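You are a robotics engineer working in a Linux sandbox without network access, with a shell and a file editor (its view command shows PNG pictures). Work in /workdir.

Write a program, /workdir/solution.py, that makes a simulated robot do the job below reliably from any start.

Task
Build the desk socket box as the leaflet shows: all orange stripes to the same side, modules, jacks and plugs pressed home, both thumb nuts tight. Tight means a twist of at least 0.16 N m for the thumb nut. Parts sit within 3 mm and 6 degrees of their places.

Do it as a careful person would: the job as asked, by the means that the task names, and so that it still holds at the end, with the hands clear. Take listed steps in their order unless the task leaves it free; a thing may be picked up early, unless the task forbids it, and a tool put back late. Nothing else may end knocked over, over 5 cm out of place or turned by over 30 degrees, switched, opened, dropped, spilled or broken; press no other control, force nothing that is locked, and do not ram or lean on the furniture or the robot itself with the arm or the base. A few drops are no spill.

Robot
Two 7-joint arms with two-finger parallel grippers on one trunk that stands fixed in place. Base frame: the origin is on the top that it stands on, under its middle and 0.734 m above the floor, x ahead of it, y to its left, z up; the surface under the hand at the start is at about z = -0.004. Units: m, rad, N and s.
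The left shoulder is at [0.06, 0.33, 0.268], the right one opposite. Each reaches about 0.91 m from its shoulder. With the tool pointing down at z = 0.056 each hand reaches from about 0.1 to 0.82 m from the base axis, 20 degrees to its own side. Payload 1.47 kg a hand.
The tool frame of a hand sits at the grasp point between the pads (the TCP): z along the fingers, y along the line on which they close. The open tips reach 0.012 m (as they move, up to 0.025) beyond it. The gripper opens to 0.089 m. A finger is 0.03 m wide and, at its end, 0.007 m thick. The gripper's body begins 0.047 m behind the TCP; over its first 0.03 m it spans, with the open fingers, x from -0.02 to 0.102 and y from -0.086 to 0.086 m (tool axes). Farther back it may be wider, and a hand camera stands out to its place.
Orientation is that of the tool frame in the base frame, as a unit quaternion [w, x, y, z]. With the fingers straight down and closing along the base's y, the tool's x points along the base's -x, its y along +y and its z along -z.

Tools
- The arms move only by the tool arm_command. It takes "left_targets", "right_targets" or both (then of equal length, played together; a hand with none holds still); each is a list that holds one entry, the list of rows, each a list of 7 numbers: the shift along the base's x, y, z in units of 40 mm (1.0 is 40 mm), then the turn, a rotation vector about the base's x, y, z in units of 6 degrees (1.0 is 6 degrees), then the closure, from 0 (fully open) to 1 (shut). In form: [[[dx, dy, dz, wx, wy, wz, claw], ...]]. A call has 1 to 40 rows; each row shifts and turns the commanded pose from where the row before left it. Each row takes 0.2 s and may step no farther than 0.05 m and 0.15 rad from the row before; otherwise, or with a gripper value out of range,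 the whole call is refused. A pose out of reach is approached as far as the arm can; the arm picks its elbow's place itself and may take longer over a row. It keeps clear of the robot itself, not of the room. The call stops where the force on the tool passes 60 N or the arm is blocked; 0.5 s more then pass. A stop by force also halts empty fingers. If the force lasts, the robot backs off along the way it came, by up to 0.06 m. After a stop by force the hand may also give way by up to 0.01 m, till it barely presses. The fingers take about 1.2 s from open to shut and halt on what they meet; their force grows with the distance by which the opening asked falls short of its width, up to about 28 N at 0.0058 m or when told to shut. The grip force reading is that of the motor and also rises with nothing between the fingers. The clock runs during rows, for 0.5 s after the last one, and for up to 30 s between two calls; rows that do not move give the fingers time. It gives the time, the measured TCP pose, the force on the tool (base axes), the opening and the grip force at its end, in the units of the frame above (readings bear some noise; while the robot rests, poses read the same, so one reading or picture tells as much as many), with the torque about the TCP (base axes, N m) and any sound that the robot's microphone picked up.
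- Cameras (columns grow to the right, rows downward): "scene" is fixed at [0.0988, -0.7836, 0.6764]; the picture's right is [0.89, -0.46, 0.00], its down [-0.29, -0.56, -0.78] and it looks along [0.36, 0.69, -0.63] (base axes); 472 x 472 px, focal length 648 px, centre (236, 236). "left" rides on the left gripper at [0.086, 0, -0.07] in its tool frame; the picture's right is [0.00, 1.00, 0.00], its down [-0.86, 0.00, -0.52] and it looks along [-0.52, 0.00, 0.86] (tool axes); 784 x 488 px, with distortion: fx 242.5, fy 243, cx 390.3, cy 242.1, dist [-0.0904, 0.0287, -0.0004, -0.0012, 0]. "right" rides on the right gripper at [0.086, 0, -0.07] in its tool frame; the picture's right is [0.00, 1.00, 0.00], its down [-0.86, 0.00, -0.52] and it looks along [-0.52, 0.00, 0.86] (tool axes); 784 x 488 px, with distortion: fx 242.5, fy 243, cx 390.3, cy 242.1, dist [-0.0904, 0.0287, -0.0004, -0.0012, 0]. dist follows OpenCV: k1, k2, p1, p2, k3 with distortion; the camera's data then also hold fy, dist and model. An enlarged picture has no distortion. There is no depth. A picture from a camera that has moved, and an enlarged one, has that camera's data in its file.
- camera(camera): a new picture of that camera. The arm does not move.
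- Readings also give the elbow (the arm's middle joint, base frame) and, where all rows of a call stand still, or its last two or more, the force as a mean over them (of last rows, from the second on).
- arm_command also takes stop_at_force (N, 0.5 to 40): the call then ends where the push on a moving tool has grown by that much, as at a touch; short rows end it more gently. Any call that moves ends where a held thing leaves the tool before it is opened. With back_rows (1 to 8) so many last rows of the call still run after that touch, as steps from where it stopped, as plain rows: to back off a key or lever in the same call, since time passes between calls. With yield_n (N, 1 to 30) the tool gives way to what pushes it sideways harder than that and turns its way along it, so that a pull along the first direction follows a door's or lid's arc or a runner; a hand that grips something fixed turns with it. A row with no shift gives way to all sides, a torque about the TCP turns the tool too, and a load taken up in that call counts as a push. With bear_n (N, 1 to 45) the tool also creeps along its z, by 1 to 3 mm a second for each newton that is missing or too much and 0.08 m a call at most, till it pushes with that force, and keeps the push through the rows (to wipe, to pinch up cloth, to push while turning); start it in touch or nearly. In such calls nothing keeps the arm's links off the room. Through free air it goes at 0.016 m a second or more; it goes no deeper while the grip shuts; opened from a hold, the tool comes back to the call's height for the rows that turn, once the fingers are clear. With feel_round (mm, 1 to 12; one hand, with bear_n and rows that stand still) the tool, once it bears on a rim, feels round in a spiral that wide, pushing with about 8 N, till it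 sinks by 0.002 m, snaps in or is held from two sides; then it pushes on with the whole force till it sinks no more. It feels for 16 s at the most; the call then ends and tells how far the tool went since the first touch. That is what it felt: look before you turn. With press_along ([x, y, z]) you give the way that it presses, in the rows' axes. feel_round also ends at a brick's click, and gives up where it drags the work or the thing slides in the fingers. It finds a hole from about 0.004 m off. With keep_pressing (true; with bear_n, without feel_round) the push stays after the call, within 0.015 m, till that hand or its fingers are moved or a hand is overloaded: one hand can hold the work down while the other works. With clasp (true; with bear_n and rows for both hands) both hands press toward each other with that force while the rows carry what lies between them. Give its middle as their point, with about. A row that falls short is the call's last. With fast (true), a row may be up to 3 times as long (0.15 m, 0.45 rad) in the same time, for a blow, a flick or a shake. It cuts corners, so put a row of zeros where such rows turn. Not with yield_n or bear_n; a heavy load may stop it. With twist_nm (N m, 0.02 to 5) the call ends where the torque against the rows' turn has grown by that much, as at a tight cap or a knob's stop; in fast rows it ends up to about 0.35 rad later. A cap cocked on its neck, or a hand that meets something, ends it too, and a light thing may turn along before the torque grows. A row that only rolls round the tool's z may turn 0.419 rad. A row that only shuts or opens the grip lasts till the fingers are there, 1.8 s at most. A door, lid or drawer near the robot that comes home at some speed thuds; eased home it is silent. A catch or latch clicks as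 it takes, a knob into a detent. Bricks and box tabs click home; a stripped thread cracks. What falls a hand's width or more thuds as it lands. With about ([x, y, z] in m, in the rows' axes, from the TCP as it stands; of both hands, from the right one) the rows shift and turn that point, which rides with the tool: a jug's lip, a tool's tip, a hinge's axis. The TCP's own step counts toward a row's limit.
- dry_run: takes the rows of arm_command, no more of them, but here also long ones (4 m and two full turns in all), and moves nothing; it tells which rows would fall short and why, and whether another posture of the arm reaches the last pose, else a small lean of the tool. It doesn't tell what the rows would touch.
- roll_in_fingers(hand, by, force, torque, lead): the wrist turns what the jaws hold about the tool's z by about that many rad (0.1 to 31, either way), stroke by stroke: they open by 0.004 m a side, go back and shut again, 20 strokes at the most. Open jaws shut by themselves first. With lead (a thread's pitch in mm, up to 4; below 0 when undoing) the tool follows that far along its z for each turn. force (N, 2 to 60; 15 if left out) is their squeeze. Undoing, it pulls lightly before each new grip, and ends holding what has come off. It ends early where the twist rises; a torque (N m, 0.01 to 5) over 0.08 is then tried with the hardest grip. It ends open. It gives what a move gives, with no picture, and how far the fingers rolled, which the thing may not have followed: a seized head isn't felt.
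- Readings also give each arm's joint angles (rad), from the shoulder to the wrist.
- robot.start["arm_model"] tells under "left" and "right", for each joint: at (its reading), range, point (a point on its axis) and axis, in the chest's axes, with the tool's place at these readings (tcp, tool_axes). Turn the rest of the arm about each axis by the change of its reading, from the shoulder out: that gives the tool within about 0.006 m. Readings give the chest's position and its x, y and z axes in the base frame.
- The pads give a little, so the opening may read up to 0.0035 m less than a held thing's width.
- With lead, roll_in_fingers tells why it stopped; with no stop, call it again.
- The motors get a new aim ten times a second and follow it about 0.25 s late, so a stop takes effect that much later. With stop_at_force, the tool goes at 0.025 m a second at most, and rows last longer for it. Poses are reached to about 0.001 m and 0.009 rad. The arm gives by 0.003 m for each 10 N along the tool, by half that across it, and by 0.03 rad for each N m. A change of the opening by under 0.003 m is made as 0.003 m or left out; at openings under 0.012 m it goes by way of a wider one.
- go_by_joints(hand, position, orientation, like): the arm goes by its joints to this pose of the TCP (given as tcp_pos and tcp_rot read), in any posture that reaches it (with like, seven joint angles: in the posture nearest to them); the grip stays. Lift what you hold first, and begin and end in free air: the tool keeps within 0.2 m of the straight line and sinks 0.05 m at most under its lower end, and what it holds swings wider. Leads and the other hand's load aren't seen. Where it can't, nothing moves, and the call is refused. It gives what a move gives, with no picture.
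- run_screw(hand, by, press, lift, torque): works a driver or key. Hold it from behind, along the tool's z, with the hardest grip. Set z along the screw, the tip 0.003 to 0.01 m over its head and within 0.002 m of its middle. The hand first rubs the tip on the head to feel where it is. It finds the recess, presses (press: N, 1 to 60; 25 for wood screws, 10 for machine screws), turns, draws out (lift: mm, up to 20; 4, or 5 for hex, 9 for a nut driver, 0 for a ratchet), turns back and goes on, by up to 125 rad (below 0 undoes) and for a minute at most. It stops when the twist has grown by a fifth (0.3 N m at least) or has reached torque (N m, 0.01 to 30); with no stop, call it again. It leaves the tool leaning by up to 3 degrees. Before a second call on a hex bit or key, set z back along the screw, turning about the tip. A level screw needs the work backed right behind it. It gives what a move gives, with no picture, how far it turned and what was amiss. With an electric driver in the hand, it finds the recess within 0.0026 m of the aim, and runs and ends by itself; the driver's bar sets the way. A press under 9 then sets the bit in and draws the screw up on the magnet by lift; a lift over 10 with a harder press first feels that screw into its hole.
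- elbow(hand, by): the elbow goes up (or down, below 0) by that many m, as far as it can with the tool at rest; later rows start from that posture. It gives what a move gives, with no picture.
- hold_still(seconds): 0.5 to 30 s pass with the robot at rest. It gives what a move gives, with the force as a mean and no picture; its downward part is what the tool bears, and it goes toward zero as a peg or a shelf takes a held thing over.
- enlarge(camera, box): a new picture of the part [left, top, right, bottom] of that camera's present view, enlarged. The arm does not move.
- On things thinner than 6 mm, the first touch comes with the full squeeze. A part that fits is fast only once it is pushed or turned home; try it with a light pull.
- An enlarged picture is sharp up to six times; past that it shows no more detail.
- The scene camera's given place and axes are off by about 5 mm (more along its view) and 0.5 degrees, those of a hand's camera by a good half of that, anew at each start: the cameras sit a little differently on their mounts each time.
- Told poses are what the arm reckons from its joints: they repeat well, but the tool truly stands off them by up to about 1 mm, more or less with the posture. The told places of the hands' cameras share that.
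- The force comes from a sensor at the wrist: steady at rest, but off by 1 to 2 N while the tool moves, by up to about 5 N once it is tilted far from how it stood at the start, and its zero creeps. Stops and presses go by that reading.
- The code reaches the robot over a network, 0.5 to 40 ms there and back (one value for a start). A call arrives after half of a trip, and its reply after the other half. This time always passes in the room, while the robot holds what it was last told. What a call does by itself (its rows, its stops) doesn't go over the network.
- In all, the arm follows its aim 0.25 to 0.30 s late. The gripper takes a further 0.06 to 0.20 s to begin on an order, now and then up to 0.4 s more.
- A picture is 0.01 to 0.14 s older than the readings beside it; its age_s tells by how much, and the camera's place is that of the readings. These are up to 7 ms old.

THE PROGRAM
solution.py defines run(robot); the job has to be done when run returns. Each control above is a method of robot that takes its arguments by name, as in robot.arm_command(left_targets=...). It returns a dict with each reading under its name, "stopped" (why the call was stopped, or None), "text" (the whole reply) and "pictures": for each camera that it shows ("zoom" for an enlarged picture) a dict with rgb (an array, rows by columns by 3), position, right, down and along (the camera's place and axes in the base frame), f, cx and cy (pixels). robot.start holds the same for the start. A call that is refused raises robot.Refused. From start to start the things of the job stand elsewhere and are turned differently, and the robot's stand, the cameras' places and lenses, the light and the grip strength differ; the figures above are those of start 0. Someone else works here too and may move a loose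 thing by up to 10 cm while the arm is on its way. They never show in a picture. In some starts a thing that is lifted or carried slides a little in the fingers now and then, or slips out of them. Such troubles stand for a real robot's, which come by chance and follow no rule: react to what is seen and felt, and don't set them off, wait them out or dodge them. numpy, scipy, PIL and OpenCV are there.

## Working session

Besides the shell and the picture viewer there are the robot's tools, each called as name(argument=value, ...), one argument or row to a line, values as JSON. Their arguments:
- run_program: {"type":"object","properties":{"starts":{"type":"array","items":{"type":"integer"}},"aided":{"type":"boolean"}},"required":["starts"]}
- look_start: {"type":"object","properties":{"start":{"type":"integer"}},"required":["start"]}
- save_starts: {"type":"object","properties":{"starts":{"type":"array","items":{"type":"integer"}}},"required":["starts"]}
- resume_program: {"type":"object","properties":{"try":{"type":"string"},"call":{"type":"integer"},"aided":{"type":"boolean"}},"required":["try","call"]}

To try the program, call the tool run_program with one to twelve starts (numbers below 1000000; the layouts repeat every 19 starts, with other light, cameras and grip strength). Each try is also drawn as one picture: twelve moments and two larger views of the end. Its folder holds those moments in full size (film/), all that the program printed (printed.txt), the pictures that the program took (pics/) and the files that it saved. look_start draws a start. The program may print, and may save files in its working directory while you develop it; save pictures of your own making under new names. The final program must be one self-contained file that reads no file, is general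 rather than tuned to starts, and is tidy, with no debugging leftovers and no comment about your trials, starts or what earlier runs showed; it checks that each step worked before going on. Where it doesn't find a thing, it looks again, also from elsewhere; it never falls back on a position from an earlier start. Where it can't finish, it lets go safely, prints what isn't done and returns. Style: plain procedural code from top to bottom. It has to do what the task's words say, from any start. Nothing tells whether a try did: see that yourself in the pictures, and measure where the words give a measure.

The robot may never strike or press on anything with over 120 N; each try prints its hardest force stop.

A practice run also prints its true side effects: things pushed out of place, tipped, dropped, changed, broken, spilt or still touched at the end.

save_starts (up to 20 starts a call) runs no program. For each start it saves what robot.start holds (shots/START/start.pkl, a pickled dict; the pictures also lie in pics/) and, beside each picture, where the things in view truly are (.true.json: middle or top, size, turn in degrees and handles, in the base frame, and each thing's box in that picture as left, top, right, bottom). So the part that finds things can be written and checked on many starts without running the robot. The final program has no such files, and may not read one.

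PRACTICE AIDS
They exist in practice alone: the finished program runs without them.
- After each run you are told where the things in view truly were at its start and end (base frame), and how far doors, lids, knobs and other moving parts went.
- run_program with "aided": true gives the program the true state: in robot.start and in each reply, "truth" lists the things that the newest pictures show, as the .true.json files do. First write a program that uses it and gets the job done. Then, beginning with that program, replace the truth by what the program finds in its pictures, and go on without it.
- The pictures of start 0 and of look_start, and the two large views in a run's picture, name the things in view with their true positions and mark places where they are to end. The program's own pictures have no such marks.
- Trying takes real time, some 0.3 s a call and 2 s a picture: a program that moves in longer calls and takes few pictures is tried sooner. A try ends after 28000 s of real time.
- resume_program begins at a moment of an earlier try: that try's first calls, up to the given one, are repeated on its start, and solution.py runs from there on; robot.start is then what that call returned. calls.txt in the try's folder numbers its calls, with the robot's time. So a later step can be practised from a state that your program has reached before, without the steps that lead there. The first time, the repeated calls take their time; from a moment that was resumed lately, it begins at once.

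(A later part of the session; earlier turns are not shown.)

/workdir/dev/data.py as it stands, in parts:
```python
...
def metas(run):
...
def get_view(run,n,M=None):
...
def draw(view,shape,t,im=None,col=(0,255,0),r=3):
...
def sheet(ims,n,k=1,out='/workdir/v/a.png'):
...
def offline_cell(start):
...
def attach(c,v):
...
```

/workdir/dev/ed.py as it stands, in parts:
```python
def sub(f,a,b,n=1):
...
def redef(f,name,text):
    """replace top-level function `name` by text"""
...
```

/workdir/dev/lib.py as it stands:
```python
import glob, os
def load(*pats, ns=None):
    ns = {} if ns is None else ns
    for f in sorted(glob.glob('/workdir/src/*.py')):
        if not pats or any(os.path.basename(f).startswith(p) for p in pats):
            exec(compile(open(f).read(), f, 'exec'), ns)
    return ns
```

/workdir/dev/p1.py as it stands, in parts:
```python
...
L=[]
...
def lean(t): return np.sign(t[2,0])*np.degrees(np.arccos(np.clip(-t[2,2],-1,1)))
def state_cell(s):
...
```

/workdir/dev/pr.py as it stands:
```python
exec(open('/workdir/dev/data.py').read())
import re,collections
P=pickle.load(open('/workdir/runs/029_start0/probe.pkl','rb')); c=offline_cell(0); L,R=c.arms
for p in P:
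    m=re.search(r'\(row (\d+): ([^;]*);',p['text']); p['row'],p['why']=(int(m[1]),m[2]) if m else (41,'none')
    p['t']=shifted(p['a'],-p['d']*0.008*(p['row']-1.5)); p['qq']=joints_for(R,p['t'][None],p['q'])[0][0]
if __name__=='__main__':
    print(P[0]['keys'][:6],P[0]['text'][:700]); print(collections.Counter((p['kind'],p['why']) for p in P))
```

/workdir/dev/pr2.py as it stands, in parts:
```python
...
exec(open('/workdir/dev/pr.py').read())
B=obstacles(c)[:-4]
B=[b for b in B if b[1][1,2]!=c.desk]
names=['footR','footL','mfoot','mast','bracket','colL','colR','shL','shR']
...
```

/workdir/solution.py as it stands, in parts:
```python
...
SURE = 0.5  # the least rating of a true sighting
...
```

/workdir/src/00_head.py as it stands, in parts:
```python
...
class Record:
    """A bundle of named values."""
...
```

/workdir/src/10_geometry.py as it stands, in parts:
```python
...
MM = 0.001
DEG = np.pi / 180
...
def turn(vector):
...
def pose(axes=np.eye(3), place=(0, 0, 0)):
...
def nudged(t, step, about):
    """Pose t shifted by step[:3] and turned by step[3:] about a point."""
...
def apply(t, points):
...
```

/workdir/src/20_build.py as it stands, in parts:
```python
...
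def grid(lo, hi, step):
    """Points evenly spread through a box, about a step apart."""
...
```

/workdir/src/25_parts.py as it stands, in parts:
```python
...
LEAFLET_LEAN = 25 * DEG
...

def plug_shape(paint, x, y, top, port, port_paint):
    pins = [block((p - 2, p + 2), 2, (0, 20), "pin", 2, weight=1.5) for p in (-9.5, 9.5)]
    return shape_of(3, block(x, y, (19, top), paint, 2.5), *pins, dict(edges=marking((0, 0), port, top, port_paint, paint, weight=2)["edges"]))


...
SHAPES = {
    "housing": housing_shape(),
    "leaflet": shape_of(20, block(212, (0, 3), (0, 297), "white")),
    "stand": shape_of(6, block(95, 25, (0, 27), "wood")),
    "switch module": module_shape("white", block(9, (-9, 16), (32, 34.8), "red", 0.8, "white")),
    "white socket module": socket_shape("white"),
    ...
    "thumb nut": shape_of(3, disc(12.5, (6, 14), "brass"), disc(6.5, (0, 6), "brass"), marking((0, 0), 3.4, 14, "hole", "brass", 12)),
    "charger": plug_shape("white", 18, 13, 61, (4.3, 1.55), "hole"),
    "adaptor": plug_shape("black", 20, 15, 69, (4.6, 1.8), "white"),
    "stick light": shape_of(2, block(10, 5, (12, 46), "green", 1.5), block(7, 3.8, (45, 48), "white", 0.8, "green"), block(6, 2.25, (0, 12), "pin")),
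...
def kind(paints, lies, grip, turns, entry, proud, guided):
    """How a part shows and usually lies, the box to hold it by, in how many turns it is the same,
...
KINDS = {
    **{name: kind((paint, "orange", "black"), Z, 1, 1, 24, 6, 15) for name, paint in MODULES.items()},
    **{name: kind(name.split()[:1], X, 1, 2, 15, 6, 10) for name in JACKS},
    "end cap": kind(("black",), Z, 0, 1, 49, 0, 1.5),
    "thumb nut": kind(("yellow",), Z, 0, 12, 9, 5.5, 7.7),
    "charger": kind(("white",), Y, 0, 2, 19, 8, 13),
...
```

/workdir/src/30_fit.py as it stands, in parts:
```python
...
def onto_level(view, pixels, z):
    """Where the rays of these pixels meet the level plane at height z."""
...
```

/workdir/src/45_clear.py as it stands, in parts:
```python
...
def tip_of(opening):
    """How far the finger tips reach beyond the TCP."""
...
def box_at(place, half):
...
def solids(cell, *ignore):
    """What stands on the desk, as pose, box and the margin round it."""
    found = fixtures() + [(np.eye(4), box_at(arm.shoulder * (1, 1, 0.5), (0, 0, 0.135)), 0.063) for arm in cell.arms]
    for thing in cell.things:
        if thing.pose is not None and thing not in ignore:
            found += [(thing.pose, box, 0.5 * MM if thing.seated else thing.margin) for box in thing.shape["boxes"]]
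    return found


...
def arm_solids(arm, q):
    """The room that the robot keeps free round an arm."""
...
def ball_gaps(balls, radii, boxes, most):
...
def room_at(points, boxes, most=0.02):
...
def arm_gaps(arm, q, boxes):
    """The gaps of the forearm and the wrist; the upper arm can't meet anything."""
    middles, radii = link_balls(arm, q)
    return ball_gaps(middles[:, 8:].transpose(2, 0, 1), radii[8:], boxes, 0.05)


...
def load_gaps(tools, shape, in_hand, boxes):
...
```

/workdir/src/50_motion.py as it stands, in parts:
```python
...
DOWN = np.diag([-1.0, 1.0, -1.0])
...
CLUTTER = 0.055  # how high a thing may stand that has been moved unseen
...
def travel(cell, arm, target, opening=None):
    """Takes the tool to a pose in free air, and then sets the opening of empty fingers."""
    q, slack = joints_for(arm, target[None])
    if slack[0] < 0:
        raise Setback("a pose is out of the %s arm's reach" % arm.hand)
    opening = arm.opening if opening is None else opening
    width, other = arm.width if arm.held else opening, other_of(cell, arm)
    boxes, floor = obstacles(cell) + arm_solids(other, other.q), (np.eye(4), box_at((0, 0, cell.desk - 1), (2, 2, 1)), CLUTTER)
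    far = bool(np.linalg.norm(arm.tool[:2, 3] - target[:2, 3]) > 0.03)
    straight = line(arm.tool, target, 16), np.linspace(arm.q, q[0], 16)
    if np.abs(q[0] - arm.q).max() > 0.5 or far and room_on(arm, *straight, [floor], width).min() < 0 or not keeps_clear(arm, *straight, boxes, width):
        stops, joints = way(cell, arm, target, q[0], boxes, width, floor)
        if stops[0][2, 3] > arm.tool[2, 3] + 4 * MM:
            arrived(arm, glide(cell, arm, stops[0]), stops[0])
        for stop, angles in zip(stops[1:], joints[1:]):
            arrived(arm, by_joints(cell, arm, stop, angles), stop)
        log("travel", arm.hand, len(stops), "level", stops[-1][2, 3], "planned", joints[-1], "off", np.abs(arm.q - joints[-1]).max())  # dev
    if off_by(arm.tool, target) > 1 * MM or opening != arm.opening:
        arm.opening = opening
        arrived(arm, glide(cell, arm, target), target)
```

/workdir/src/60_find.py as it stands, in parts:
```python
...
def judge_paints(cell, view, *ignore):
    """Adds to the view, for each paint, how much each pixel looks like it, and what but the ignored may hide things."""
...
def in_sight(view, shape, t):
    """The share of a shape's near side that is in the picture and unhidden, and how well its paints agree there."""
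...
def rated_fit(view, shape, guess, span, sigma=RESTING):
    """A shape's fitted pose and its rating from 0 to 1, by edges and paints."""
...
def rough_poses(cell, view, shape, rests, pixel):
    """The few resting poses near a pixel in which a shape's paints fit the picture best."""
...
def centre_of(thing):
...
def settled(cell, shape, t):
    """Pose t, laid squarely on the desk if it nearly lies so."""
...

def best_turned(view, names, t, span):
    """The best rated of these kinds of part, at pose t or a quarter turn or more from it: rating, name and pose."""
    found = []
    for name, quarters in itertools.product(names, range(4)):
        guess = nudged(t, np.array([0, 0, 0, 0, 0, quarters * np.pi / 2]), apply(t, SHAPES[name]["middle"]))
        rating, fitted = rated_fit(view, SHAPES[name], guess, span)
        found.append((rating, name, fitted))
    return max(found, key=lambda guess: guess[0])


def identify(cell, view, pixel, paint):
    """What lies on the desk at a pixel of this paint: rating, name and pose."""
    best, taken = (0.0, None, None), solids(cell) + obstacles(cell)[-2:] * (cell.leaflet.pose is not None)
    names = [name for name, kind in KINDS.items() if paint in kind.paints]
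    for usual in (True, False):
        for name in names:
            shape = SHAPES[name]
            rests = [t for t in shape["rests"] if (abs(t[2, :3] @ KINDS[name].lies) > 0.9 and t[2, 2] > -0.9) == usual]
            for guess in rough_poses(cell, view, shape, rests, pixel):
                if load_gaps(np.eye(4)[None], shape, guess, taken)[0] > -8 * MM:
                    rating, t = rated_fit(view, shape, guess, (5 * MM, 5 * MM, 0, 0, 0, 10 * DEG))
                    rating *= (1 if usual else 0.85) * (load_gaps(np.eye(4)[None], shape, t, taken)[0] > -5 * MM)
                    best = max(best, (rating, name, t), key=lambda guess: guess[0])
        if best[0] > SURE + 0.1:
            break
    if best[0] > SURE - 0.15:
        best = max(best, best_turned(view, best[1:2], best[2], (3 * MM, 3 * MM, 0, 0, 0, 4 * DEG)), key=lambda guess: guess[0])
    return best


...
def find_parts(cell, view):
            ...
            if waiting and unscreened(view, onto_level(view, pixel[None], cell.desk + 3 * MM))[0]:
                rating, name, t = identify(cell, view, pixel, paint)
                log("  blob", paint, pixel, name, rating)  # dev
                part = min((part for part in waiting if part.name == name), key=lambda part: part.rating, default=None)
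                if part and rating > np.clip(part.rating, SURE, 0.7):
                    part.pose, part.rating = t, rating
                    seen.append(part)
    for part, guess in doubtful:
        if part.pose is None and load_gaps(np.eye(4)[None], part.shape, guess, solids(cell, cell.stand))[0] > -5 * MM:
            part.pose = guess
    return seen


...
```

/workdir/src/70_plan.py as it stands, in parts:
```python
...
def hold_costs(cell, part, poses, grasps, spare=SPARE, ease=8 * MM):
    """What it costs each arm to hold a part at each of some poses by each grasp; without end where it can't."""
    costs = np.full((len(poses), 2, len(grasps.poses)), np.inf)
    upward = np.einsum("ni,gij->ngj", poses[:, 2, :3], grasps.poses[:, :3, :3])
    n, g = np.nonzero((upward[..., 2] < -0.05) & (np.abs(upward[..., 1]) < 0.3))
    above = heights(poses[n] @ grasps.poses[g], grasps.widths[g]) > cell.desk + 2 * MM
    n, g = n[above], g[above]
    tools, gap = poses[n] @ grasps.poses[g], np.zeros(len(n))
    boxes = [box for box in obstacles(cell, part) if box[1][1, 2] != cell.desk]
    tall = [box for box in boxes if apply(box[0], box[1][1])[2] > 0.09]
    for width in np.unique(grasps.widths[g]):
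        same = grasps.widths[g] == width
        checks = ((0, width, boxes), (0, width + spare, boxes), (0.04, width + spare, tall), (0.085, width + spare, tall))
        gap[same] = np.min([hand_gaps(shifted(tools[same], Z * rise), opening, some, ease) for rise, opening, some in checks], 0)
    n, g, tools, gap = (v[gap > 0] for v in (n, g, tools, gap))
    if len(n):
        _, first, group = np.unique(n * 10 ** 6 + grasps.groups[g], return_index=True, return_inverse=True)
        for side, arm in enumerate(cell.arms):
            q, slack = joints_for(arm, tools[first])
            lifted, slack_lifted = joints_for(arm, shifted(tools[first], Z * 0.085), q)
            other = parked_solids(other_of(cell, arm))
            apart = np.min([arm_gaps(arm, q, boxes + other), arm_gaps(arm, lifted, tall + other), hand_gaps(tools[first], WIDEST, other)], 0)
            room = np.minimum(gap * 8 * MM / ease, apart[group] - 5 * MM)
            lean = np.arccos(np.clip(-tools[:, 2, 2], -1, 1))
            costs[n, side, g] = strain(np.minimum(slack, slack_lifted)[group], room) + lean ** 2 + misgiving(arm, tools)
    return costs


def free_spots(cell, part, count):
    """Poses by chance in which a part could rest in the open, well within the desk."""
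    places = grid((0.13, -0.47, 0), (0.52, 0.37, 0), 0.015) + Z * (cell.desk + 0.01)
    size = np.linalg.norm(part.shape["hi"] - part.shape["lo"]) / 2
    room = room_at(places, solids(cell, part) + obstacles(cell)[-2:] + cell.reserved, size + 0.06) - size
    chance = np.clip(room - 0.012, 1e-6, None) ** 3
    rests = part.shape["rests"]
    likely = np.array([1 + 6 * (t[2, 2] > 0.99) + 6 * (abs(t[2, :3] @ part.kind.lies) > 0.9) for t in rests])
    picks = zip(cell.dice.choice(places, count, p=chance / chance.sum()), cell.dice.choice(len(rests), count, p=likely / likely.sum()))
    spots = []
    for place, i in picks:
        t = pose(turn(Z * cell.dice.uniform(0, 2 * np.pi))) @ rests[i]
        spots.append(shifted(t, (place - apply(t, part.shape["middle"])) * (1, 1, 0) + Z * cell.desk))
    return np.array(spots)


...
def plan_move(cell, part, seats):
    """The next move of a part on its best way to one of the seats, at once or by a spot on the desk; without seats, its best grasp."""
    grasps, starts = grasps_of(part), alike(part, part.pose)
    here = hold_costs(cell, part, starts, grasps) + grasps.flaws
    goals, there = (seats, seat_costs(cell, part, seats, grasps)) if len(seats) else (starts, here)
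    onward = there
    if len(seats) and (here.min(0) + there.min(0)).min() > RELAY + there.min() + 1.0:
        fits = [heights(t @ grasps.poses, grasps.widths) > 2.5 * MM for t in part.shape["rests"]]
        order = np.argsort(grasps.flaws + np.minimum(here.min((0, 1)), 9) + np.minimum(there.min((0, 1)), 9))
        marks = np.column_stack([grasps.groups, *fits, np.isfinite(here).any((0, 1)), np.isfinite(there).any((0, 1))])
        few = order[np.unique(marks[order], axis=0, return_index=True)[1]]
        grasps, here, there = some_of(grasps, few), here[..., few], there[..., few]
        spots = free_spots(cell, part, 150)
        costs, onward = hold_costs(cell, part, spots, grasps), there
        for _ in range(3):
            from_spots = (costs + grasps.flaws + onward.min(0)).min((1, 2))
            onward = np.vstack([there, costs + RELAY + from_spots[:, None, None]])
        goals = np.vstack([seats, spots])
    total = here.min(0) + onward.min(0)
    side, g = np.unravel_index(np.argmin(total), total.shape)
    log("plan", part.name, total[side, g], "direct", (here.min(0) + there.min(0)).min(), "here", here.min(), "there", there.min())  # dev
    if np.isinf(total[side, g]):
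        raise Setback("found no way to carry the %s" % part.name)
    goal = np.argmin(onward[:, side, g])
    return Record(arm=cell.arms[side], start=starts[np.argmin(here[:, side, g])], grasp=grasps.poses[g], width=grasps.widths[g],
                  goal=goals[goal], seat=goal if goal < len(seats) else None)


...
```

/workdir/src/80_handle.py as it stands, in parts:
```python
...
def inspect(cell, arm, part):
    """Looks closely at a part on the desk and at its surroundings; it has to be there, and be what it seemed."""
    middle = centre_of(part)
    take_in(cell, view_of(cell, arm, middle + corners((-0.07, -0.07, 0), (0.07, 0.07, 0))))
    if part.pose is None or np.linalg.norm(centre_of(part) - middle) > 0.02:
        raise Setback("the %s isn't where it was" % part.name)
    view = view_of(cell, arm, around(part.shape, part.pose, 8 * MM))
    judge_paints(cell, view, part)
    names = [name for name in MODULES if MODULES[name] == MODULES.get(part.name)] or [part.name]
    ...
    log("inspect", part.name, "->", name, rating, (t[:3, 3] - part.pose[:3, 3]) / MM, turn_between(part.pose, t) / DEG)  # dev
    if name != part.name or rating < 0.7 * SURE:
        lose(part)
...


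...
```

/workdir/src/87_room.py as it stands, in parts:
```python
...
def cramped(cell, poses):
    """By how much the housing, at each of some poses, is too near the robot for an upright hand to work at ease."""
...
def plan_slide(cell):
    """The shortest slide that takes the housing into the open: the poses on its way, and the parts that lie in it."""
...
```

```bash
cd /workdir; sed -i 's/B=\[b for b in B if b\[1\]\[1,2\]!=c.desk\]/B=[b for b in B if abs(b[1][1,2]-c.desk)>1e-6]/' dev/pr2.py; python3 dev/pr2.py
```

```text
9
Counter({('own', "the arm would meet the robot's body"): 30, ('mast', "the arm would meet the robot's body"): 14, ('other', "the arm would meet the robot's body"): 3})
other the arm would meet the robot's body 26 hand 0.010 colL arm 0.044 ball 17 shL r 0.672 z 0.040 lean 24
other the arm would meet the robot's body 24 hand -0.006 shL arm 0.065 ball 17 shL r 0.631 z 0.040 lean 20
other the arm would meet the robot's body 25 hand 0.009 colL arm 0.043 ball 11 shL r 0.682 z 0.040 lean 49
mast the arm would meet the robot's body 35 hand -0.031 bracket arm 0.020 ball 17 mast r 0.362 z 0.040 lean 0
mast the arm would meet the robot's body 34 hand -0.028 mast arm 0.054 ball 17 mast r 0.301 z 0.120 lean 35
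mast the arm would meet the robot's body 36 hand -0.032 bracket arm -0.030 ball 11 mast r 0.321 z 0.120 lean 53
mast the arm would meet the robot's body 38 hand -0.022 bracket arm -0.003 ball 17 mast r 0.332 z 0.040 lean 0
mast the arm would meet the robot's body 33 hand -0.035 bracket arm 0.029 ball 17 bracket r 0.374 z 0.040 lean 0
mast the arm would meet the robot's body 40 hand -0.035 bracket arm -0.010 ball 17 mast r 0.228 z 0.120 lean 58
mast the arm would meet the robot's body 40 hand -0.027 mast arm -0.010 ball 8 shR r 0.328 z 0.220 lean 0
mast the arm would meet the robot's body 40 hand -0.020 mast arm -0.003 ball 17 mast r 0.361 z 0.120 lean 0
mast the arm would meet the robot's body 38 hand -0.023 bracket arm -0.017 ball 17 mast r 0.368 z 0.040 lean 26
mast the arm would meet the robot's body 37 hand -0.036 bracket arm -0.044 ball 17 bracket r 0.467 z 0.040 lean 58
mast the arm would meet the robot's body 35 hand -0.029 bracket arm 0.020 ball 17 mast r 0.362 z 0.040 lean 0
mast the arm would meet the robot's body 31 hand -0.016 mast arm 0.039 ball 17 bracket r 0.405 z 0.040 lean 0
mast the arm would meet the robot's body 35 hand -0.022 bracket arm 0.018 ball 8 shR r 0.349 z 0.040 lean 0
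mast the arm would meet the robot's body 34 hand -0.035 bracket arm 0.027 ball 17 bracket r 0.366 z 0.040 lean 0
own the arm would meet the robot's body 29 hand -0.005 shR arm -0.102 ball 9 shR r 0.161 z 0.220 lean 54
own the arm would meet the robot's body 26 hand 0.015 colR arm -0.091 ball 8 shR r 0.127 z 0.040 lean 26
own the arm would meet the robot's body 27 hand 0.018 colR arm -0.043 ball 8 shR r 0.177 z 0.040 lean 56
own the arm would meet the robot's body 28 hand -0.012 shR arm -0.068 ball 9 shR r 0.108 z 0.220 lean 29
own the arm would meet the robot's body 28 hand -0.015 shR arm -0.120 ball 9 shR r 0.114 z 0.040 lean 20
own the arm would meet the robot's body 28 hand -0.017 shR arm -0.087 ball 9 shR r 0.142 z 0.220 lean 45
own the arm would meet the robot's body 27 hand 0.005 colR arm -0.119 ball 9 shR r 0.138 z 0.040 lean 22
own the arm would meet the robot's body 23 hand -0.001 shR arm -0.037 ball 8 shR r 0.116 z 0.120 lean 50
own the arm would meet the robot's body 27 hand 0.005 shR arm -0.105 ball 9 shR r 0.122 z 0.040 lean 22
own the arm would meet the robot's body 28 hand -0.020 shR arm -0.075 ball 9 shR r 0.122 z 0.220 lean 38
own the arm would meet the robot's body 25 hand -0.002 colR arm 0.009 ball 8 shR r 0.117 z 0.040 lean 58
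own the arm would meet the robot's body 26 hand -0.000 shR arm -0.044 ball 9 shR r 0.093 z 0.220 lean 38
own the arm would meet the robot's body 28 hand -0.020 shR arm -0.083 ball 9 shR r 0.136 z 0.220 lean 44
own the arm would meet the robot's body 23 hand 0.009 shR arm -0.031 ball 8 shR r 0.098 z 0.120 lean 50
own the arm would meet the robot's body 25 hand 0.010 colR arm -0.010 ball 8 shR r 0.162 z 0.040 lean 58
own the arm would meet the robot's body 29 hand -0.017 shR arm -0.098 ball 9 shR r 0.148 z 0.220 lean 55
own the arm would meet the robot's body 28 hand -0.015 shR arm -0.074 ball 9 shR r 0.135 z 0.220 lean 28
own the arm would meet the robot's body 25 hand -0.014 shR arm -0.042 ball 8 shR r 0.108 z 0.220 lean 51
own the arm would meet the robot's body 30 hand -0.003 shR arm -0.064 ball 10 shR r 0.098 z 0.220 lean 18
own the arm would meet the robot's body 30 hand -0.003 shR arm -0.061 ball 9 shR r 0.078 z 0.220 lean 27
own the arm would meet the robot's body 28 hand -0.003 shR arm -0.110 ball 9 shR r 0.120 z 0.120 lean 24
own the arm would meet the robot's body 30 hand -0.017 shR arm -0.071 ball 10 shR r 0.106 z 0.220 lean 16
own the arm would meet the robot's body 27 hand -0.012 shR arm -0.095 ball 9 shR r 0.107 z 0.120 lean 35
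own the arm would meet the robot's body 28 hand -0.015 shR arm -0.116 ball 9 shR r 0.125 z 0.120 lean 31
own the arm would meet the robot's body 29 hand -0.008 shR arm -0.103 ball 10 shR r 0.118 z 0.120 lean 19
own the arm would meet the robot's body 28 hand -0.008 shR arm -0.067 ball 9 shR r 0.107 z 0.220 lean 26
own the arm would meet the robot's body 25 hand 0.012 colR arm -0.072 ball 8 shR r 0.125 z 0.040 lean 34
own the arm would meet the robot's body 25 hand 0.016 colR arm -0.093 ball 8 shR r 0.155 z 0.040 lean 27
own the arm would meet the robot's body 25 hand 0.006 colR arm -0.040 ball 8 shR r 0.142 z 0.040 lean 48
own the arm would meet the robot's body 27 hand -0.003 shR arm -0.109 ball 9 shR r 0.121 z 0.040 lean 21
[[ 0.06  -0.33   0.268]
 [ 0.06  -0.33   0.268]
 [ 0.016 -0.25   0.546]
 [ 0.065 -0.262  0.558]
 [ 0.399 -0.367  0.527]
 [ 0.399 -0.367  0.527]
 [ 0.47  -0.393  0.43 ]] [array([2, 2, 2, 2, 2, 2, 3, 3, 3, 3, 3, 3, 5, 5, 5, 5, 5, 5]), array([[ 0.06 , -0.33 ,  0.268],
       [ 0.061, -0.316,  0.326],
       [ 0.062, -0.303,  0.384],
       [ 0.063, -0.289,  0.442],
       [ 0.064, -0.276,  0.5  ],
       [ 0.065, -0.262,  0.558],
       [ 0.065, -0.262,  0.558],
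       [ 0.132, -0.283,  0.552],
       [ 0.199, -0.304,  0.545],
       [ 0.266, -0.325,  0.539],
       [ 0.332, -0.346,  0.533],
       [ 0.399, -0.367,  0.527],
       [ 0.399, -0.367,  0.527],
       [ 0.413, -0.372,  0.508],
       [ 0.428, -0.377,  0.488],
       [ 0.442, -0.383,  0.469],
       [ 0.456, -0.388,  0.449],
       [ 0.47 , -0.393,  0.43 ]]), array([0.085, 0.085, 0.085, 0.085, 0.085, 0.085, 0.06 , 0.06 , 0.06 , 0.06 , 0.06 , 0.06 , 0.055, 0.055, 0.055, 0.055, 0.055, 0.055])]
```

```bash
cd /workdir; cat > /tmp/e.py <<'E'
exec(open('/workdir/dev/ed.py').read())
redef('45','obstacles','''
def backdrop(cell):
    """The leaflet's prop and the wall behind it; till the leaflet is found, wherever they might be."""
    leaflets = [cell.leaflet.pose]
    if cell.leaflet.pose is None:
        leaflets = [pose(turn(Z * (yaw - np.pi / 2))) @ pose(turn(-X * LEAFLET_LEAN), (0, 0.46, 0)) for yaw in (-0.25, 0.25)]
    props = [(t, box_at((0, 0.07, 0.15), (0.2 * len(leaflets), 0.06, 0.14)), 7 * MM) for t in leaflets]
    return props + [(t @ pose(turn(X * LEAFLET_LEAN)), box_at((0, 1.19, 0), (2, 1, 2)), 0.0) for t in leaflets]


def obstacles(cell, *ignore):
    return solids(cell, *ignore) + backdrop(cell)


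def desk_top(cell, margin):
    return np.eye(4), box_at((0, 0, cell.desk - 1), (2, 2, 1)), margin
''')
sub('45','''box_at(arm.shoulder * (1, 1, 0.5), (0, 0, 0.135)), 0.063)''','''box_at(arm.shoulder * (1, 1, 0.5), (0, 0, 0.17)), 0.065)''')
sub('45','''    return ball_gaps(middles[:, 8:].transpose(2, 0, 1), radii[8:], boxes, 0.05)''','''    return ball_gaps(middles[:, 10:].transpose(2, 0, 1), radii[10:], boxes, 0.05)''')
sub('45','''"""The gaps of the forearm and the wrist; the upper arm can't meet anything."""''','''"""The gaps of the wrist and the forearm's end; the rest of the arm can't meet anything."""''')
sub('50','''    boxes, floor = obstacles(cell) + arm_solids(other, other.q), (np.eye(4), box_at((0, 0, cell.desk - 1), (2, 2, 1)), CLUTTER)''','''    boxes, floor = obstacles(cell) + arm_solids(other, other.q) + [desk_top(cell, 0)], desk_top(cell, CLUTTER)''')
sub('60','obstacles(cell)[-2:] * (cell.leaflet.pose is not None)','backdrop(cell)')
sub('70','solids(cell, part) + obstacles(cell)[-2:] + cell.reserved','obstacles(cell, part) + cell.reserved')
sub('70','''    boxes = [box for box in obstacles(cell, part) if box[1][1, 2] != cell.desk]''','''    boxes = obstacles(cell, part)''')
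sub('70','> cell.desk + 2 * MM\n','> cell.desk + 2.5 * MM\n')
sub('70','grasps.widths) > 2.5 * MM for t','grasps.widths) > 3 * MM for t')
E
python3 /tmp/e.py; cat dev/p1.py; dev/S 028_start22 setback | cut -c1-300; dev/S 028_start19 setback | cut -c1-300; ls runs/028_start22/state runs/013_start16/state; dev/B 028
```

```text
exec(open('/workdir/dev/data.py').read())
L=[]
def log(*a): L.append(a)
def lean(t): return np.sign(t[2,0])*np.degrees(np.arccos(np.clip(-t[2,2],-1,1)))
def state_cell(s):
    d=pickle.load(open(sorted(glob.glob(f'/workdir/runs/*_start{s}/state/*.pkl'))[0],'rb')); c=offline_cell(s); c.desk=d['desk']
    for t,u in zip(c.things,d['things']): t.pose=u['pose']
    return c
if __name__=='__main__':
  for s in map(int,sys.argv[1:]):
    c=state_cell(s); t0=time.time(); out=[]
    for step in STEPS:
        for name,seat in step:
            P=[p for p in c.parts if p.name==name and not p.seated and p.pose is not None]
            if not P: continue
            p=P[0]; txt=name.split()[0][:4]+':'
            for i in range(4):
                try: m=plan_move(c,p,alike(p,c.housing.pose@seat))
                except Setback: txt+='FAIL(%.1f,%.1f)'%(L[-1][6],L[-1][8]); break
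                txt+='%s%d/%d'%(m.arm.hand[0].upper(),round(lean(m.start@m.grasp)),round(lean(m.goal@m.grasp)))+('(%.1f)'%L[-1][2] if i==0 else '')
                p.pose=m.goal
                if m.final: break
            p.seated=True; p.seat=seat; p.pose=c.housing.pose@seat; out.append(txt)
    print(s,'%.0fs'%(time.time()-t0),' '.join(out))
028_start22 setback switch module 109; setback switch module 143; setback switch module 172; setback white socket module 173; setback white socket module 174; setback white socket module 175; setback red socket module 177; setback red socket module 178; setback red socket module 179; setback switch 
028_start19 setback data module 249; setback data module 259; setback data module 262; setback phone module 265; setback phone module 268; setback phone module 271; setback data module 274; setback data module 277; setback data module 280; setback phone module 283; setback phone module 286; setback 
runs/013_start16/state:
0067.pkl

runs/028_start22/state:
0067.pkl
0086.pkl
0109.pkl
0143.pkl
0172.pkl
0173.pkl
0174.pkl
0175.pkl
0177.pkl
0178.pkl
0179.pkl
0198.pkl
0206.pkl
0250.pkl
0258.pkl
0277.pkl
0284.pkl
0313.pkl
0337.pkl
0362.pkl
0363.pkl
0364.pkl
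0365.pkl
0407.pkl
0415.pkl
0441.pkl
0472.pkl
0495.pkl
0496.pkl
0497.pkl
0498.pkl
0528.pkl
start19: 157 SLID:switch; 286 SLID:red socket; 336 SLID:charging; 408 right arm didn't arrive: None x19; 497 END cpu 85
start21: 293 charging isn't where it was; 582 right arm didn't arrive: None; 606 SLID:yellow jack x2; 775 SLID:purple jack; 784 felt:purple jack; 856 SLID:red jack; 929 SLID:end cap; 1461 charger needs another grasp x2; 1502 charger isn't what it seemed; 1511 adaptor needs another grasp x2; 1533 adaptor isn't what it seemed; 1623 charger isn't where it was; 1643 SLID:charger; 1709 adaptor needs another grasp x7; 1775 END cpu 172
start22: 198 switch isn't home; 265 can't find switch x2; 331 found no way to carry white socket x3; 340 found no clear way for right arm x3; 558 can't find switch x3; 650 found no way to carry white socket x3; 778 can't find switch x3; 885 found no way to carry white socket x3; 949 can't find switch; 960 END cpu 188
start23: 123 found no way to carry switch x3; 133 found no way to carry white socket x3; 156 SLID:red socket; 172 right arm didn't arrive: None x2; 268 found no way to carry data x3; 372 found no way to carry switch x3; 380 found no way to carry white socket x3; 388 found no way to carry data x3; 395 found no way to carry switch x3; 403 found no way to carry white socket x3; 411 found no way to carry data x3; 419 found no way to carry switch; 426 END cpu 96
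start24: 183 heard: thud ; 183 red socket slipped out of fingers; 193 red socket isn't where it was; 269 SLID:charging; 411 SLID:phone; 420 found no way to press phone x10; 439 END cpu 49
start25: 186 felt:switch; 383 SLID:charging; 476 felt:phone; 513 SLID:yellow jack; 590 felt:yellow jack; 633 green jack isn't what it seemed; 679 can't find green jack; 713 SLID:green jack; 750 felt:green jack; 855 red jack isn't what it seemed; 891 can't find red jack; 905 red jack isn't what it seemed x2; 980 can't find red jack x4; 1127 SLID:red jack; 1159 right arm didn't arrive: None; 1163 found no clear way for right arm; 1165 Traceback:red jack; 1172 END cpu 195
```

```bash
cd /workdir; sed -i 's/if m.final: break/if m.seat is not None: break/' dev/p1.py; (python3 dev/p1.py 19 22 23 24 & python3 dev/p1.py 25 16 15 7; wait)
```

```text
25 28s swit:R9/10(1.2) whit:R4/5(1.8) red:L0/0(0.4) char:L0/0(0.4) data:L0/0(0.4) phon:L0/0(0.4) yell:R7/7(7.7)R50/-35R0/0 gree:R50/-35(5.6)L0/0 purp:L-20/65(5.7)L0/0 end:R-20/-20(2.8)L0/0 thum:L0/0(3.3) thum:L0/0(3.3) adap:L-25/65(5.7) stic:R1/0(0.4)
16 34s swit:L1/0(0.4) whit:R-1/0(0.5) red:L6/5(2.4) char:L1/0(0.4) phon:L-1/0(0.4) gree:R51/-35(5.5)L0/0 purp:L5/-5(7.9)R50/-35L0/0 red:R-21/65(6.2)L0/0 end:R-5/-5(0.6) end:R0/0(0.5) thum:L1/0(3.3) thum:R0/0(3.4) char:L-1/0(6.9)L-40/50 adap:R-45/45(7.0) stic:R0/0(0.3)
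15 40s swit:L1/0(0.4) whit:R-1/0(0.4) red:L-1/0(0.4) char:L-1/0(0.4) data:L0/0(0.4) phon:R-15/-15(2.8)R0/0 yell:R56/-30(5.4)L0/0 gree:R-20/65(6.2)L0/0 purp:R-17/70(6.9)L0/0 red:L-7/-7(8.5)L55/-30L0/0 end:R-5/-5(0.8) end:R0/0(0.4) thum:L0/0(3.3) thum:R0/0(3.3) char:L40/40(8.1)L-40/50 adap:R-44/45(4.4) stic:R0/0(0.3)
7 40s swit:L-1/0(0.4) whit:L-1/0(0.4) red:L-6/-5(1.7) char:L0/0(0.4) data:L1/0(0.4) phon:R15/15(2.1) yell:R51/-35(5.1)L0/0 gree:L11/11(8.4)R50/-35L0/0 purp:L-4/0(7.8)L50/-35L0/0 end:L0/0(0.4) end:R-30/-30(4.5)L20/20 thum:L0/0(3.3) thum:FAIL(1.4,inf) char:L1/0(6.9)L-40/50 adap:R-10/-10(7.7)R70/-20 stic:R5/5(0.7)
19 39s whit:L0/0(0.4) red:L1/0(0.5) data:R-30/-30(3.7)L10/10 phon:L20/20(3.2) yell:R56/-30(6.0)L10/10 gree:L-20/65(7.5)L15/15 purp:R-5/0(9.5)R50/-35L25/25 red:L4/0(10.7)L0/85 end:L5/5(0.6) end:R35/35(5.0) thum:R0/0(2.9) thum:FAIL(1.4,inf) char:L0/0(6.9)L-40/50 adap:L-5/-5(7.5)R70/-20 stic:R10/10(1.4)
22 48s swit:L0/0(0.6) whit:L-35/-35(3.7)R0/0 red:L1/0(0.4) char:L0/0(0.4) data:L0/0(0.4) phon:R-10/-10(1.5) yell:L-25/60(6.2)R0/0 gree:L51/-35(7.1)L0/0 purp:L-20/65(5.6)R0/0 red:R-5/-5(8.4)L55/-30L0/0 end:L25/25(2.2) end:L0/0(0.4) thum:L0/0(3.5) thum:R15/15(7.0)R0/0 char:L25/25(7.5)R-40/50 adap:L15/15(8.8)R-45/45 stic:L0/0(0.4)
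23 64s swit:FAIL(inf,0.2) whit:FAIL(inf,0.2) red:L-30/-30(3.4)R0/0 char:R0/0(0.4) data:FAIL(inf,0.2) phon:L11/10(2.7) yell:FAIL(inf,0.4) gree:R6/7(8.3)R50/-35R0/0 purp:R0/0(7.9)R50/-35R0/0 red:R-16/70(9.9)R0/0 end:L10/10(2.9)L0/0 end:L0/0(0.4) thum:FAIL(inf,1.7) thum:FAIL(inf,1.7) char:L-20/-20(7.3)R-40/50 adap:FAIL(inf,0.1) stic:L24/25(6.4)L0/0
24 22s swit:L0/0(0.4) whit:L1/0(0.4) red:L-1/0(0.4) char:FAIL(inf,0.2) data:L-15/-15(2.5) phon:R30/30(4.2) yell:L25/25(9.8)R50/-35L10/10 gree:R50/-35(6.6)L15/15 purp:R-20/65(8.2)L30/30 red:R-20/65(8.8)R25/25 end:R1/0(0.4) end:R-20/70(6.5)R20/20 thum:R0/0(3.4) thum:FAIL(1.4,inf) char:R-20/-20(7.4)R70/-20 adap:R-40/50(8.0)R70/-20 stic:R10/10(1.6)
```

```bash
cd /workdir; cat > /tmp/t.py <<'E'
__name__='x'
exec(open('/workdir/dev/p1.py').read())
for s in (23,4,24):
    c=state_cell(s)
    print(s,'; '.join('%s %.0f %.0f y%.0f'%(t.name[:9],*(centre_of(t)[:2]/MM),np.degrees(np.arctan2(t.pose[1,0],t.pose[0,0]))) for t in c.things if t.pose is not None))
E
python3 /tmp/t.py; python3 dev/p1.py 4
```

```text
23 housing 362 27 y-100; stand 420 -294 y-101; switch mo 435 260 y150; white soc 648 372 y137; red socke 203 391 y115; charging  249 107 y-88; data modu 573 289 y24; phone mod 337 445 y122; yellow ja 427 360 y-34; green jac 354 333 y172; purple ja 426 -82 y161; red jack 471 -31 y-2; end cap 253 -337 y-56; end cap 211 -71 y157; thumb nut 511 112 y-7; thumb nut 518 -330 y36; charger 188 -237 y-16; adaptor 487 -127 y163; stick lig 403 -356 y-98
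4 housing 361 27 y-100; leaflet 611 91 y-99; stand 418 -295 y-102; switch mo 436 259 y150; white soc 650 369 y136; red socke 201 391 y115; charging  248 109 y-88; phone mod 335 446 y121; yellow ja 428 358 y-49; green jac 356 331 y173; purple ja 424 -81 y155; red jack 469 -30 y-175; end cap 209 -71 y156; end cap 252 -336 y-56; thumb nut 507 112 y22; thumb nut 514 -328 y-140; charger 188 -235 y-17; adaptor 475 -134 y157; stick lig 405 -364 y-105
24 housing 282 -270 y-104; leaflet 520 -360 y-98; stand 346 -509 y66; switch mo 341 -24 y1; white soc 431 -40 y-151; red socke 541 53 y75; charging  175 -97 y152; data modu 199 175 y157; phone mod 328 129 y-152; yellow ja 206 -259 y52; green jac 456 48 y174; purple ja 250 -36 y106; red jack 387 -279 y-123; end cap 211 -697 y-84; end cap 434 -676 y-38; thumb nut 367 -354 y26; thumb nut 421 -189 y74; charger 193 -521 y-149; adaptor 183 -97 y62; stick lig 318 -570 y70
4 20s swit:L0/0(0.4) whit:L-5/-5(0.7) red:L-30/-30(3.4)L0/0 char:R-1/0(0.4) phon:L0/0(0.8) yell:L-35/50(5.5)L0/0 gree:R-16/70(6.9)L0/0 purp:L-1/0(8.1)L50/-35L0/0 red:R-16/70(7.8)L0/0 end:L0/0(0.4) end:R19/20(2.8) thum:L0/0(3.3) thum:R-1/0(3.3) char:L-20/-20(7.3)R-40/50 adap:R2/0(7.5)L70/-20 stic:R0/0(0.3)
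```

```bash
cd /workdir; cat > /tmp/t.py <<'E'
__name__='x'
exec(open('/workdir/dev/p1.py').read())
c=state_cell(24)
for t in c.things:
    if t.name in('adaptor','charging module'): print(t.name,t.pose,centre_of(t))
T=pickle.load(open('runs/012_start5/truth.pkl','rb'))
for t in (T.values() if isinstance(T,dict) else T):
    if 'adapt' in t['name'] or 'charging' in t['name']: print({k:v for k,v in t.items() if k!='box'})
E
python3 /tmp/t.py; grep -n -e adaptor -e charging -e picture runs/028_start24/log.txt | head -40 | cut -c1-130
```

```text
charging module [[-0.884 -0.467 -0.004  0.175]
 [ 0.467 -0.884 -0.002 -0.097]
 [-0.003 -0.004  1.    -0.004]
 [ 0.     0.     0.     1.   ]] [ 0.175 -0.097  0.013]
adaptor [[ 0.474  0.881 -0.004  0.183]
 [ 0.881 -0.474  0.002 -0.097]
 [-0.    -0.004 -1.     0.066]
 [ 0.     0.     0.     1.   ]] [ 0.183 -0.097  0.022]
{'name': 'charging module', 'centre': [0.175, -0.096, 0.012], 'size': [0.045, 0.045, 0.032], 'yaw': 152.0, 'tilt': 0, 'foot_top_z': [-0.004, 0.028]}
{'name': 'power adaptor', 'centre': [0.065, -0.544, 0.011], 'size': [0.04, 0.03, 0.069], 'yaw': -61.0, 'tilt': 90, 'foot_top_z': [-0.004, 0.026]}
2:   8.3   picture 1 left
3:   9.5   picture 2 left
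4:  10.9   picture 3 left
6:  13.6   picture 4 right
7:  15.0   picture 5 right
8:  16.4   picture 6 right
12:  23.0   picture 7 left
17:  25.0   picture 8 left
20:  28.2   picture 9 left
36:  28.2   blob orange [484. 436.] charging module 0.7509
44:  28.2 search ['stand', 'switch module', 'white socket module', 'red socket module', 'data module', 'phone module', 'green jack
46:  35.8   picture 10 left
61:  35.8   blob black [384. 152.] adaptor 0.2494
65:  35.8   blob black [424. 360.] adaptor 0.2528
70:  35.8 search ['stand', 'end cap', 'charger', 'adaptor', 'stick light'] [0.35  0.375 0.012]
72:  43.6   picture 11 left
81:  43.6 search ['stand', 'end cap', 'charger', 'adaptor', 'stick light'] [ 0.321 -0.285  0.012]
83:  50.5   picture 12 left
85:  50.5   check charging module 0.7139
100:  50.5   blob black [ 44. 136.] adaptor 0.5814
109:  64.0   picture 13 right
115:  64.0   blob black [532. 404.] adaptor 0.2689
119:  64.0 FOUND [('housing', 1.0), ('leaflet', 0.81), ('stand', 0.63), ('switch module', 0.85), ('white socket module', 0.82), ('
124:  76.8   picture 14 left
129:  76.8   picture 15 left
132:  84.1   picture 16 left
135:  88.5   picture 17 left
137:  88.5   picture 18 left
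160: 125.8   picture 19 left
166: 125.8   picture 20 left
169: 133.2   picture 21 left
172: 137.1   picture 22 left
174: 137.1   picture 23 left
195: 172.8   picture 24 left
202: 172.8   picture 25 left
205: 179.9   picture 26 left
212: 187.1   picture 27 left
229: 193.9   picture 28 left
243: 201.0   picture 29 left
250: 201.0   blob black [384. 232.] adaptor 0.7549
```

```bash
cd /workdir; cat > /tmp/e.py <<'E'
exec(open('/workdir/dev/ed.py').read())
redef('60','identify','''
def sunk(shape, t, boxes):
    """The share of a shape's bulk that lies inside the boxes."""
    bulk = np.vstack([grid(*box, 1.5 * shape["spacing"]) for box in shape["boxes"]])
    return (room_at(apply(t, bulk), boxes) < -2.5 * MM).mean()


def identify(cell, view, pixel, paint):
    """What lies on the desk at a pixel of this paint: rating, name and pose."""
    best, taken = (0.0, None, None), obstacles(cell)
    names = [name for name, kind in KINDS.items() if paint in kind.paints]
    for usual in (True, False):
        for name in names:
            shape = SHAPES[name]
            for guess in rough_poses(cell, view, shape, [t for t in shape["rests"] if lies_as_usual(name, t) == usual], pixel):
                if sunk(shape, guess, taken) < 0.3:
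                    rating, t = rated_fit(view, shape, guess, (5 * MM, 5 * MM, 0, 0, 0, 10 * DEG))
                    best = max(best, (rating * (1 if usual else 0.85) * (sunk(shape, t, taken) < 0.1), name, t), key=lambda guess: guess[0])
        if best[0] > SURE + 0.1:
            break
    if best[0] > SURE - 0.15:
        rating, name, t = best_turned(view, best[1:2], best[2], (3 * MM, 3 * MM, 0, 0, 0, 4 * DEG))
        best = max(best, (rating * (1 if lies_as_usual(name, t) else 0.85), name, t), key=lambda guess: guess[0])
    return best
''')
sub('60','def best_turned(','''def lies_as_usual(name, t):
    return abs(t[2, :3] @ KINDS[name].lies) > 0.9 and t[2, 2] > -0.9


def best_turned(''')
sub('60','load_gaps(np.eye(4)[None], part.shape, guess, solids(cell, cell.stand))[0] > -5 * MM','sunk(part.shape, guess, solids(cell, cell.stand)) < 0.1')
E
python3 /tmp/e.py; cat > /tmp/t.py <<'E'
exec(open('/workdir/dev/data.py').read())
def test(run,ns,name):
    M=metas(run); ims=[]
    for n in ns:
        m=M[n-1]; c=offline_cell(0); c.desk=m['desk']
        for t,(_,p) in zip(c.things,m['things']): t.pose=p
        v=attach(c,get_view(run,n,M))
        mid=onto_level(v,v['size'][None]/2,c.desk+0.012)[0]
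        part=min([p for p in c.parts if p.pose is not None and (name is None or name in p.name)],key=lambda p:np.linalg.norm(centre_of(p)-mid))
        judge_paints(c,v,part); t=settled(c,part.shape,part.pose); R=[]
        for k in range(4):
            g=nudged(t,np.array([0,0,0,0,0,k*np.pi/2]),apply(t,part.shape['middle'])); R.append(rated_fit(v,part.shape,g,(3*MM,3*MM,1*MM,0,0,5*DEG)))
        print(n,part.name,[round(float(r[0]),2) for r in R], in_sight(v,part.shape,max(R,key=lambda r:r[0])[1]))
        ims.append(draw(v,part.shape,max(R,key=lambda r:r[0])[1],r=8))
    return ims
if __name__=='__main__':
    sheet(test('runs/028_start21',[164,171,173,175,179,197,202,204],None)+test('runs/028_start25',[78,108,117],'jack'),4,0.4)
E
cp /tmp/t.py dev/ins.py; python3 dev/ins.py
```

```text
164 charger [0.64, 0.23, 0.56, 0.2] (np.float64(1.0), np.float64(0.7466447043021931))
171 charger [0.31, 0.13, 0.45, 0.12] (np.float64(1.0), np.float64(0.46496117481683225))
173 charger [0.48, 0.19, 0.31, 0.17] (np.float64(1.0), np.float64(0.4802371089134197))
175 adaptor [0.38, 0.09, 0.36, 0.11] (np.float64(1.0), np.float64(0.4744509310680263))
179 adaptor [0.34, 0.07, 0.32, 0.13] (np.float64(1.0), np.float64(0.4305561205362592))
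197 adaptor [0.67, 0.17, 0.8, 0.2] (np.float64(1.0), np.float64(0.9025118610862145))
202 adaptor [0.62, 0.3, 0.88, 0.33] (np.float64(1.0), np.float64(0.9827433086484779))
204 adaptor [0.68, 0.2, 0.61, 0.17] (np.float64(1.0), np.float64(0.8386591693569083))
78 green jack [0.52, 0.08, 0.23, 0.09] (np.float64(1.0), np.float64(0.5309315794482798))
108 red jack [0.66, 0.14, 0.2, 0.13] (np.float64(1.0), np.float64(0.8008895627243442))
117 red jack [0.54, 0.16, 0.2, 0.11] (np.float64(1.0), np.float64(0.8055665951826787))
```

View /workdir/v/a.png

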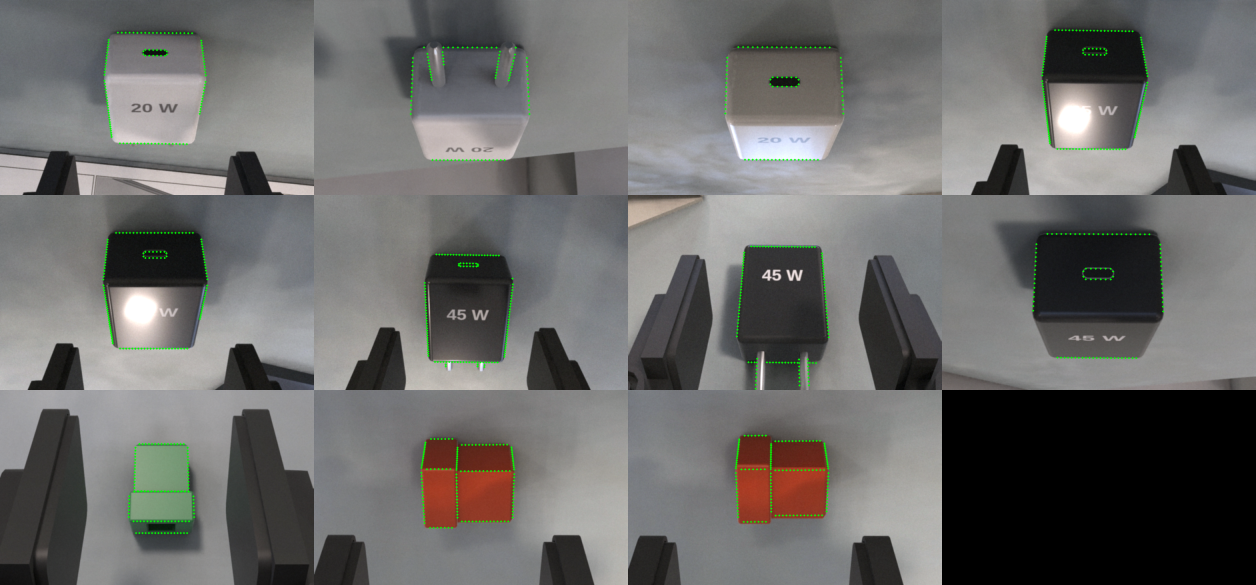

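```bash
cd /workdir; python3 - <<'E'
import cv2,numpy as np,glob
a=cv2.imread('runs/028_start21/z/204.jpg')[60:330,220:570].astype(float)
b=cv2.imread('runs/028_start21/z/197.jpg')[100:370,220:570].astype(float)
f=sorted(glob.glob('runs/027_start1/z/*.jpg'))[-2]
c=cv2.resize(cv2.imread(f),(434,270)).astype(float)
cv2.imwrite('v/a.png',np.hstack([(a*4).clip(0,255),(b*4).clip(0,255),(c*1.5).clip(0,255)]).astype(np.uint8))
E
```

```text
(no output)
```

View /workdir/v/a.png

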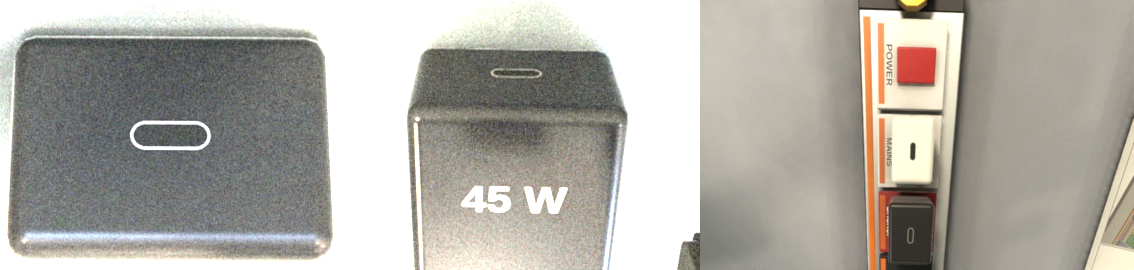

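```bash
cd /workdir; cat > /tmp/e.py <<'E'
exec(open('/workdir/dev/ed.py').read())
sub('25','def plug_shape(paint, x, y, top, port, port_paint):','def plug_shape(paint, x, y, top, port, port_paint, pin_paint):')
sub('25','(0, 20), "pin", 2, weight=1.5)','(0, 20), pin_paint, 2, weight=1.5)')
sub('25','(4.3, 1.55), "hole"),','(4.3, 1.55), "hole", "pin"),')
sub('25','(4.6, 1.8), "white"),','(4.6, 1.8), "white", "grey"),')
redef('60','best_turned','''
def best_turned(view, names, t, span):
    """The best rated of these kinds of part, at pose t or, if clearly better, quarter turns from it: rating, name and pose."""
    found = []
    for name, quarters in itertools.product(names, range(4)):
        guess = nudged(t, np.array([0, 0, 0, 0, 0, quarters * np.pi / 2]), apply(t, SHAPES[name]["middle"]))
        rating, fitted = rated_fit(view, SHAPES[name], guess, span)
        found.append((rating * (0.92 if quarters else 1), rating, name, fitted))
    return max(found, key=lambda guess: guess[0])[1:]
''')
sub('80','rating < 0.7 * SURE','rating < 0.6 * SURE')
E
python3 /tmp/e.py; grep -n '"hole", "pin"' src/25_parts.py | cut -c1-120; python3 dev/ins.py | cut -c1-50
cat > dev/sl.py <<'E'
__name__='x'
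exec(open('/workdir/dev/p1.py').read())
for s in map(int,sys.argv[1:]):
    c=state_cell(s); t0=time.time(); h=c.housing
    print(s,'cramped %.3f'%cramped(c,h.pose[None])[0],h.pose[:2,3])
    if cramped(c,h.pose[None])[0]<0.025: continue
    poses,way_=plan_slide(c); print('  ',L[-1],'%.1fs'%(time.time()-t0))
    for p in way_: p.pose=None
    width=0.066
    found = [pose(turn(Z * yaw) @ DOWN @ turn(Y * lean * DEG), (x * MM, 0, 0.03)) @ pose(place=-Z * tip_of(width)) for yaw in (0, np.pi) for lean in (-30, -15, 0, 15) for x in range(-96, 97, 24)]
    grasps = Record(poses=np.array(found), widths=np.full(len(found), width), groups=np.arange(len(found)))
    costs = hold_costs(c, h, poses, grasps).max(0) + 15 * np.abs(grasps.poses[:, 0, 3])
    side, best = np.unravel_index(np.argmin(costs), costs.shape); print('  ',side,costs[side,best],grasps.poses[best][:3,3],lean(grasps.poses[best]),np.isfinite(costs).sum())
E
python3 dev/sl.py 19 24 7 25 22 23 21 13 15 16 17 18 1
```

```text
49:    "charger": plug_shape("white", 18, 13, 61, (4.3, 1.55), "hole", "pin"),
164 charger [0.64, 0.23, 0.56, 0.2] (np.float64(1.
171 charger [0.31, 0.13, 0.45, 0.12] (np.float64(1
173 charger [0.48, 0.19, 0.31, 0.17] (np.float64(1
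175 adaptor [0.38, 0.13, 0.32, 0.16] (np.float64(1
179 adaptor [0.34, 0.1, 0.28, 0.18] (np.float64(1.
197 adaptor [0.62, 0.19, 0.71, 0.22] (np.float64(1
202 adaptor [0.62, 0.31, 0.88, 0.35] (np.float64(0
204 adaptor [0.68, 0.22, 0.47, 0.19] (np.float64(1
78 green jack [0.52, 0.08, 0.23, 0.09] (np.float64
108 red jack [0.66, 0.14, 0.2, 0.13] (np.float64(1
117 red jack [0.54, 0.16, 0.2, 0.11] (np.float64(1
19 cramped 0.079 [ 0.222 -0.148]
   ('slide', array([ 0.08 ,  0.   ,  0.   ,  0.   ,  0.   , -0.419]), ['red jack', 'charger']) 0.2s
   0 0.0 [0.    0.    0.049] 0.0 88
24 cramped 0.059 [ 0.282 -0.27 ]
   ('slide', array([0.04 , 0.16 , 0.   , 0.   , 0.   , 0.209]), ['switch module']) 0.2s
   0 8.881784197001252e-16 [0.    0.    0.049] 0.0 72
7 cramped 0.064 [ 0.265 -0.115]
   ('slide', array([0.02 , 0.08 , 0.   , 0.   , 0.   , 0.105]), []) 0.2s
   0 0.0 [0.    0.    0.049] 0.0 120
25 cramped 0.034 [ 0.295 -0.101]
   ('slide', array([0.02 , 0.   , 0.   , 0.   , 0.   , 0.105]), []) 0.3s
   0 5.551115123125785e-15 [0.    0.    0.049] 0.0 136
22 cramped -0.049 [0.326 0.112]
23 cramped -0.081 [0.362 0.027]
21 cramped -0.007 [ 0.328 -0.136]
13 cramped -0.043 [ 0.321 -0.002]
15 cramped -0.073 [ 0.354 -0.03 ]
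16 cramped -0.051 [ 0.315 -0.078]
17 cramped -0.038 [0.299 0.054]
18 cramped -0.046 [ 0.358 -0.162]
1 cramped -0.027 [ 0.335 -0.025]
```

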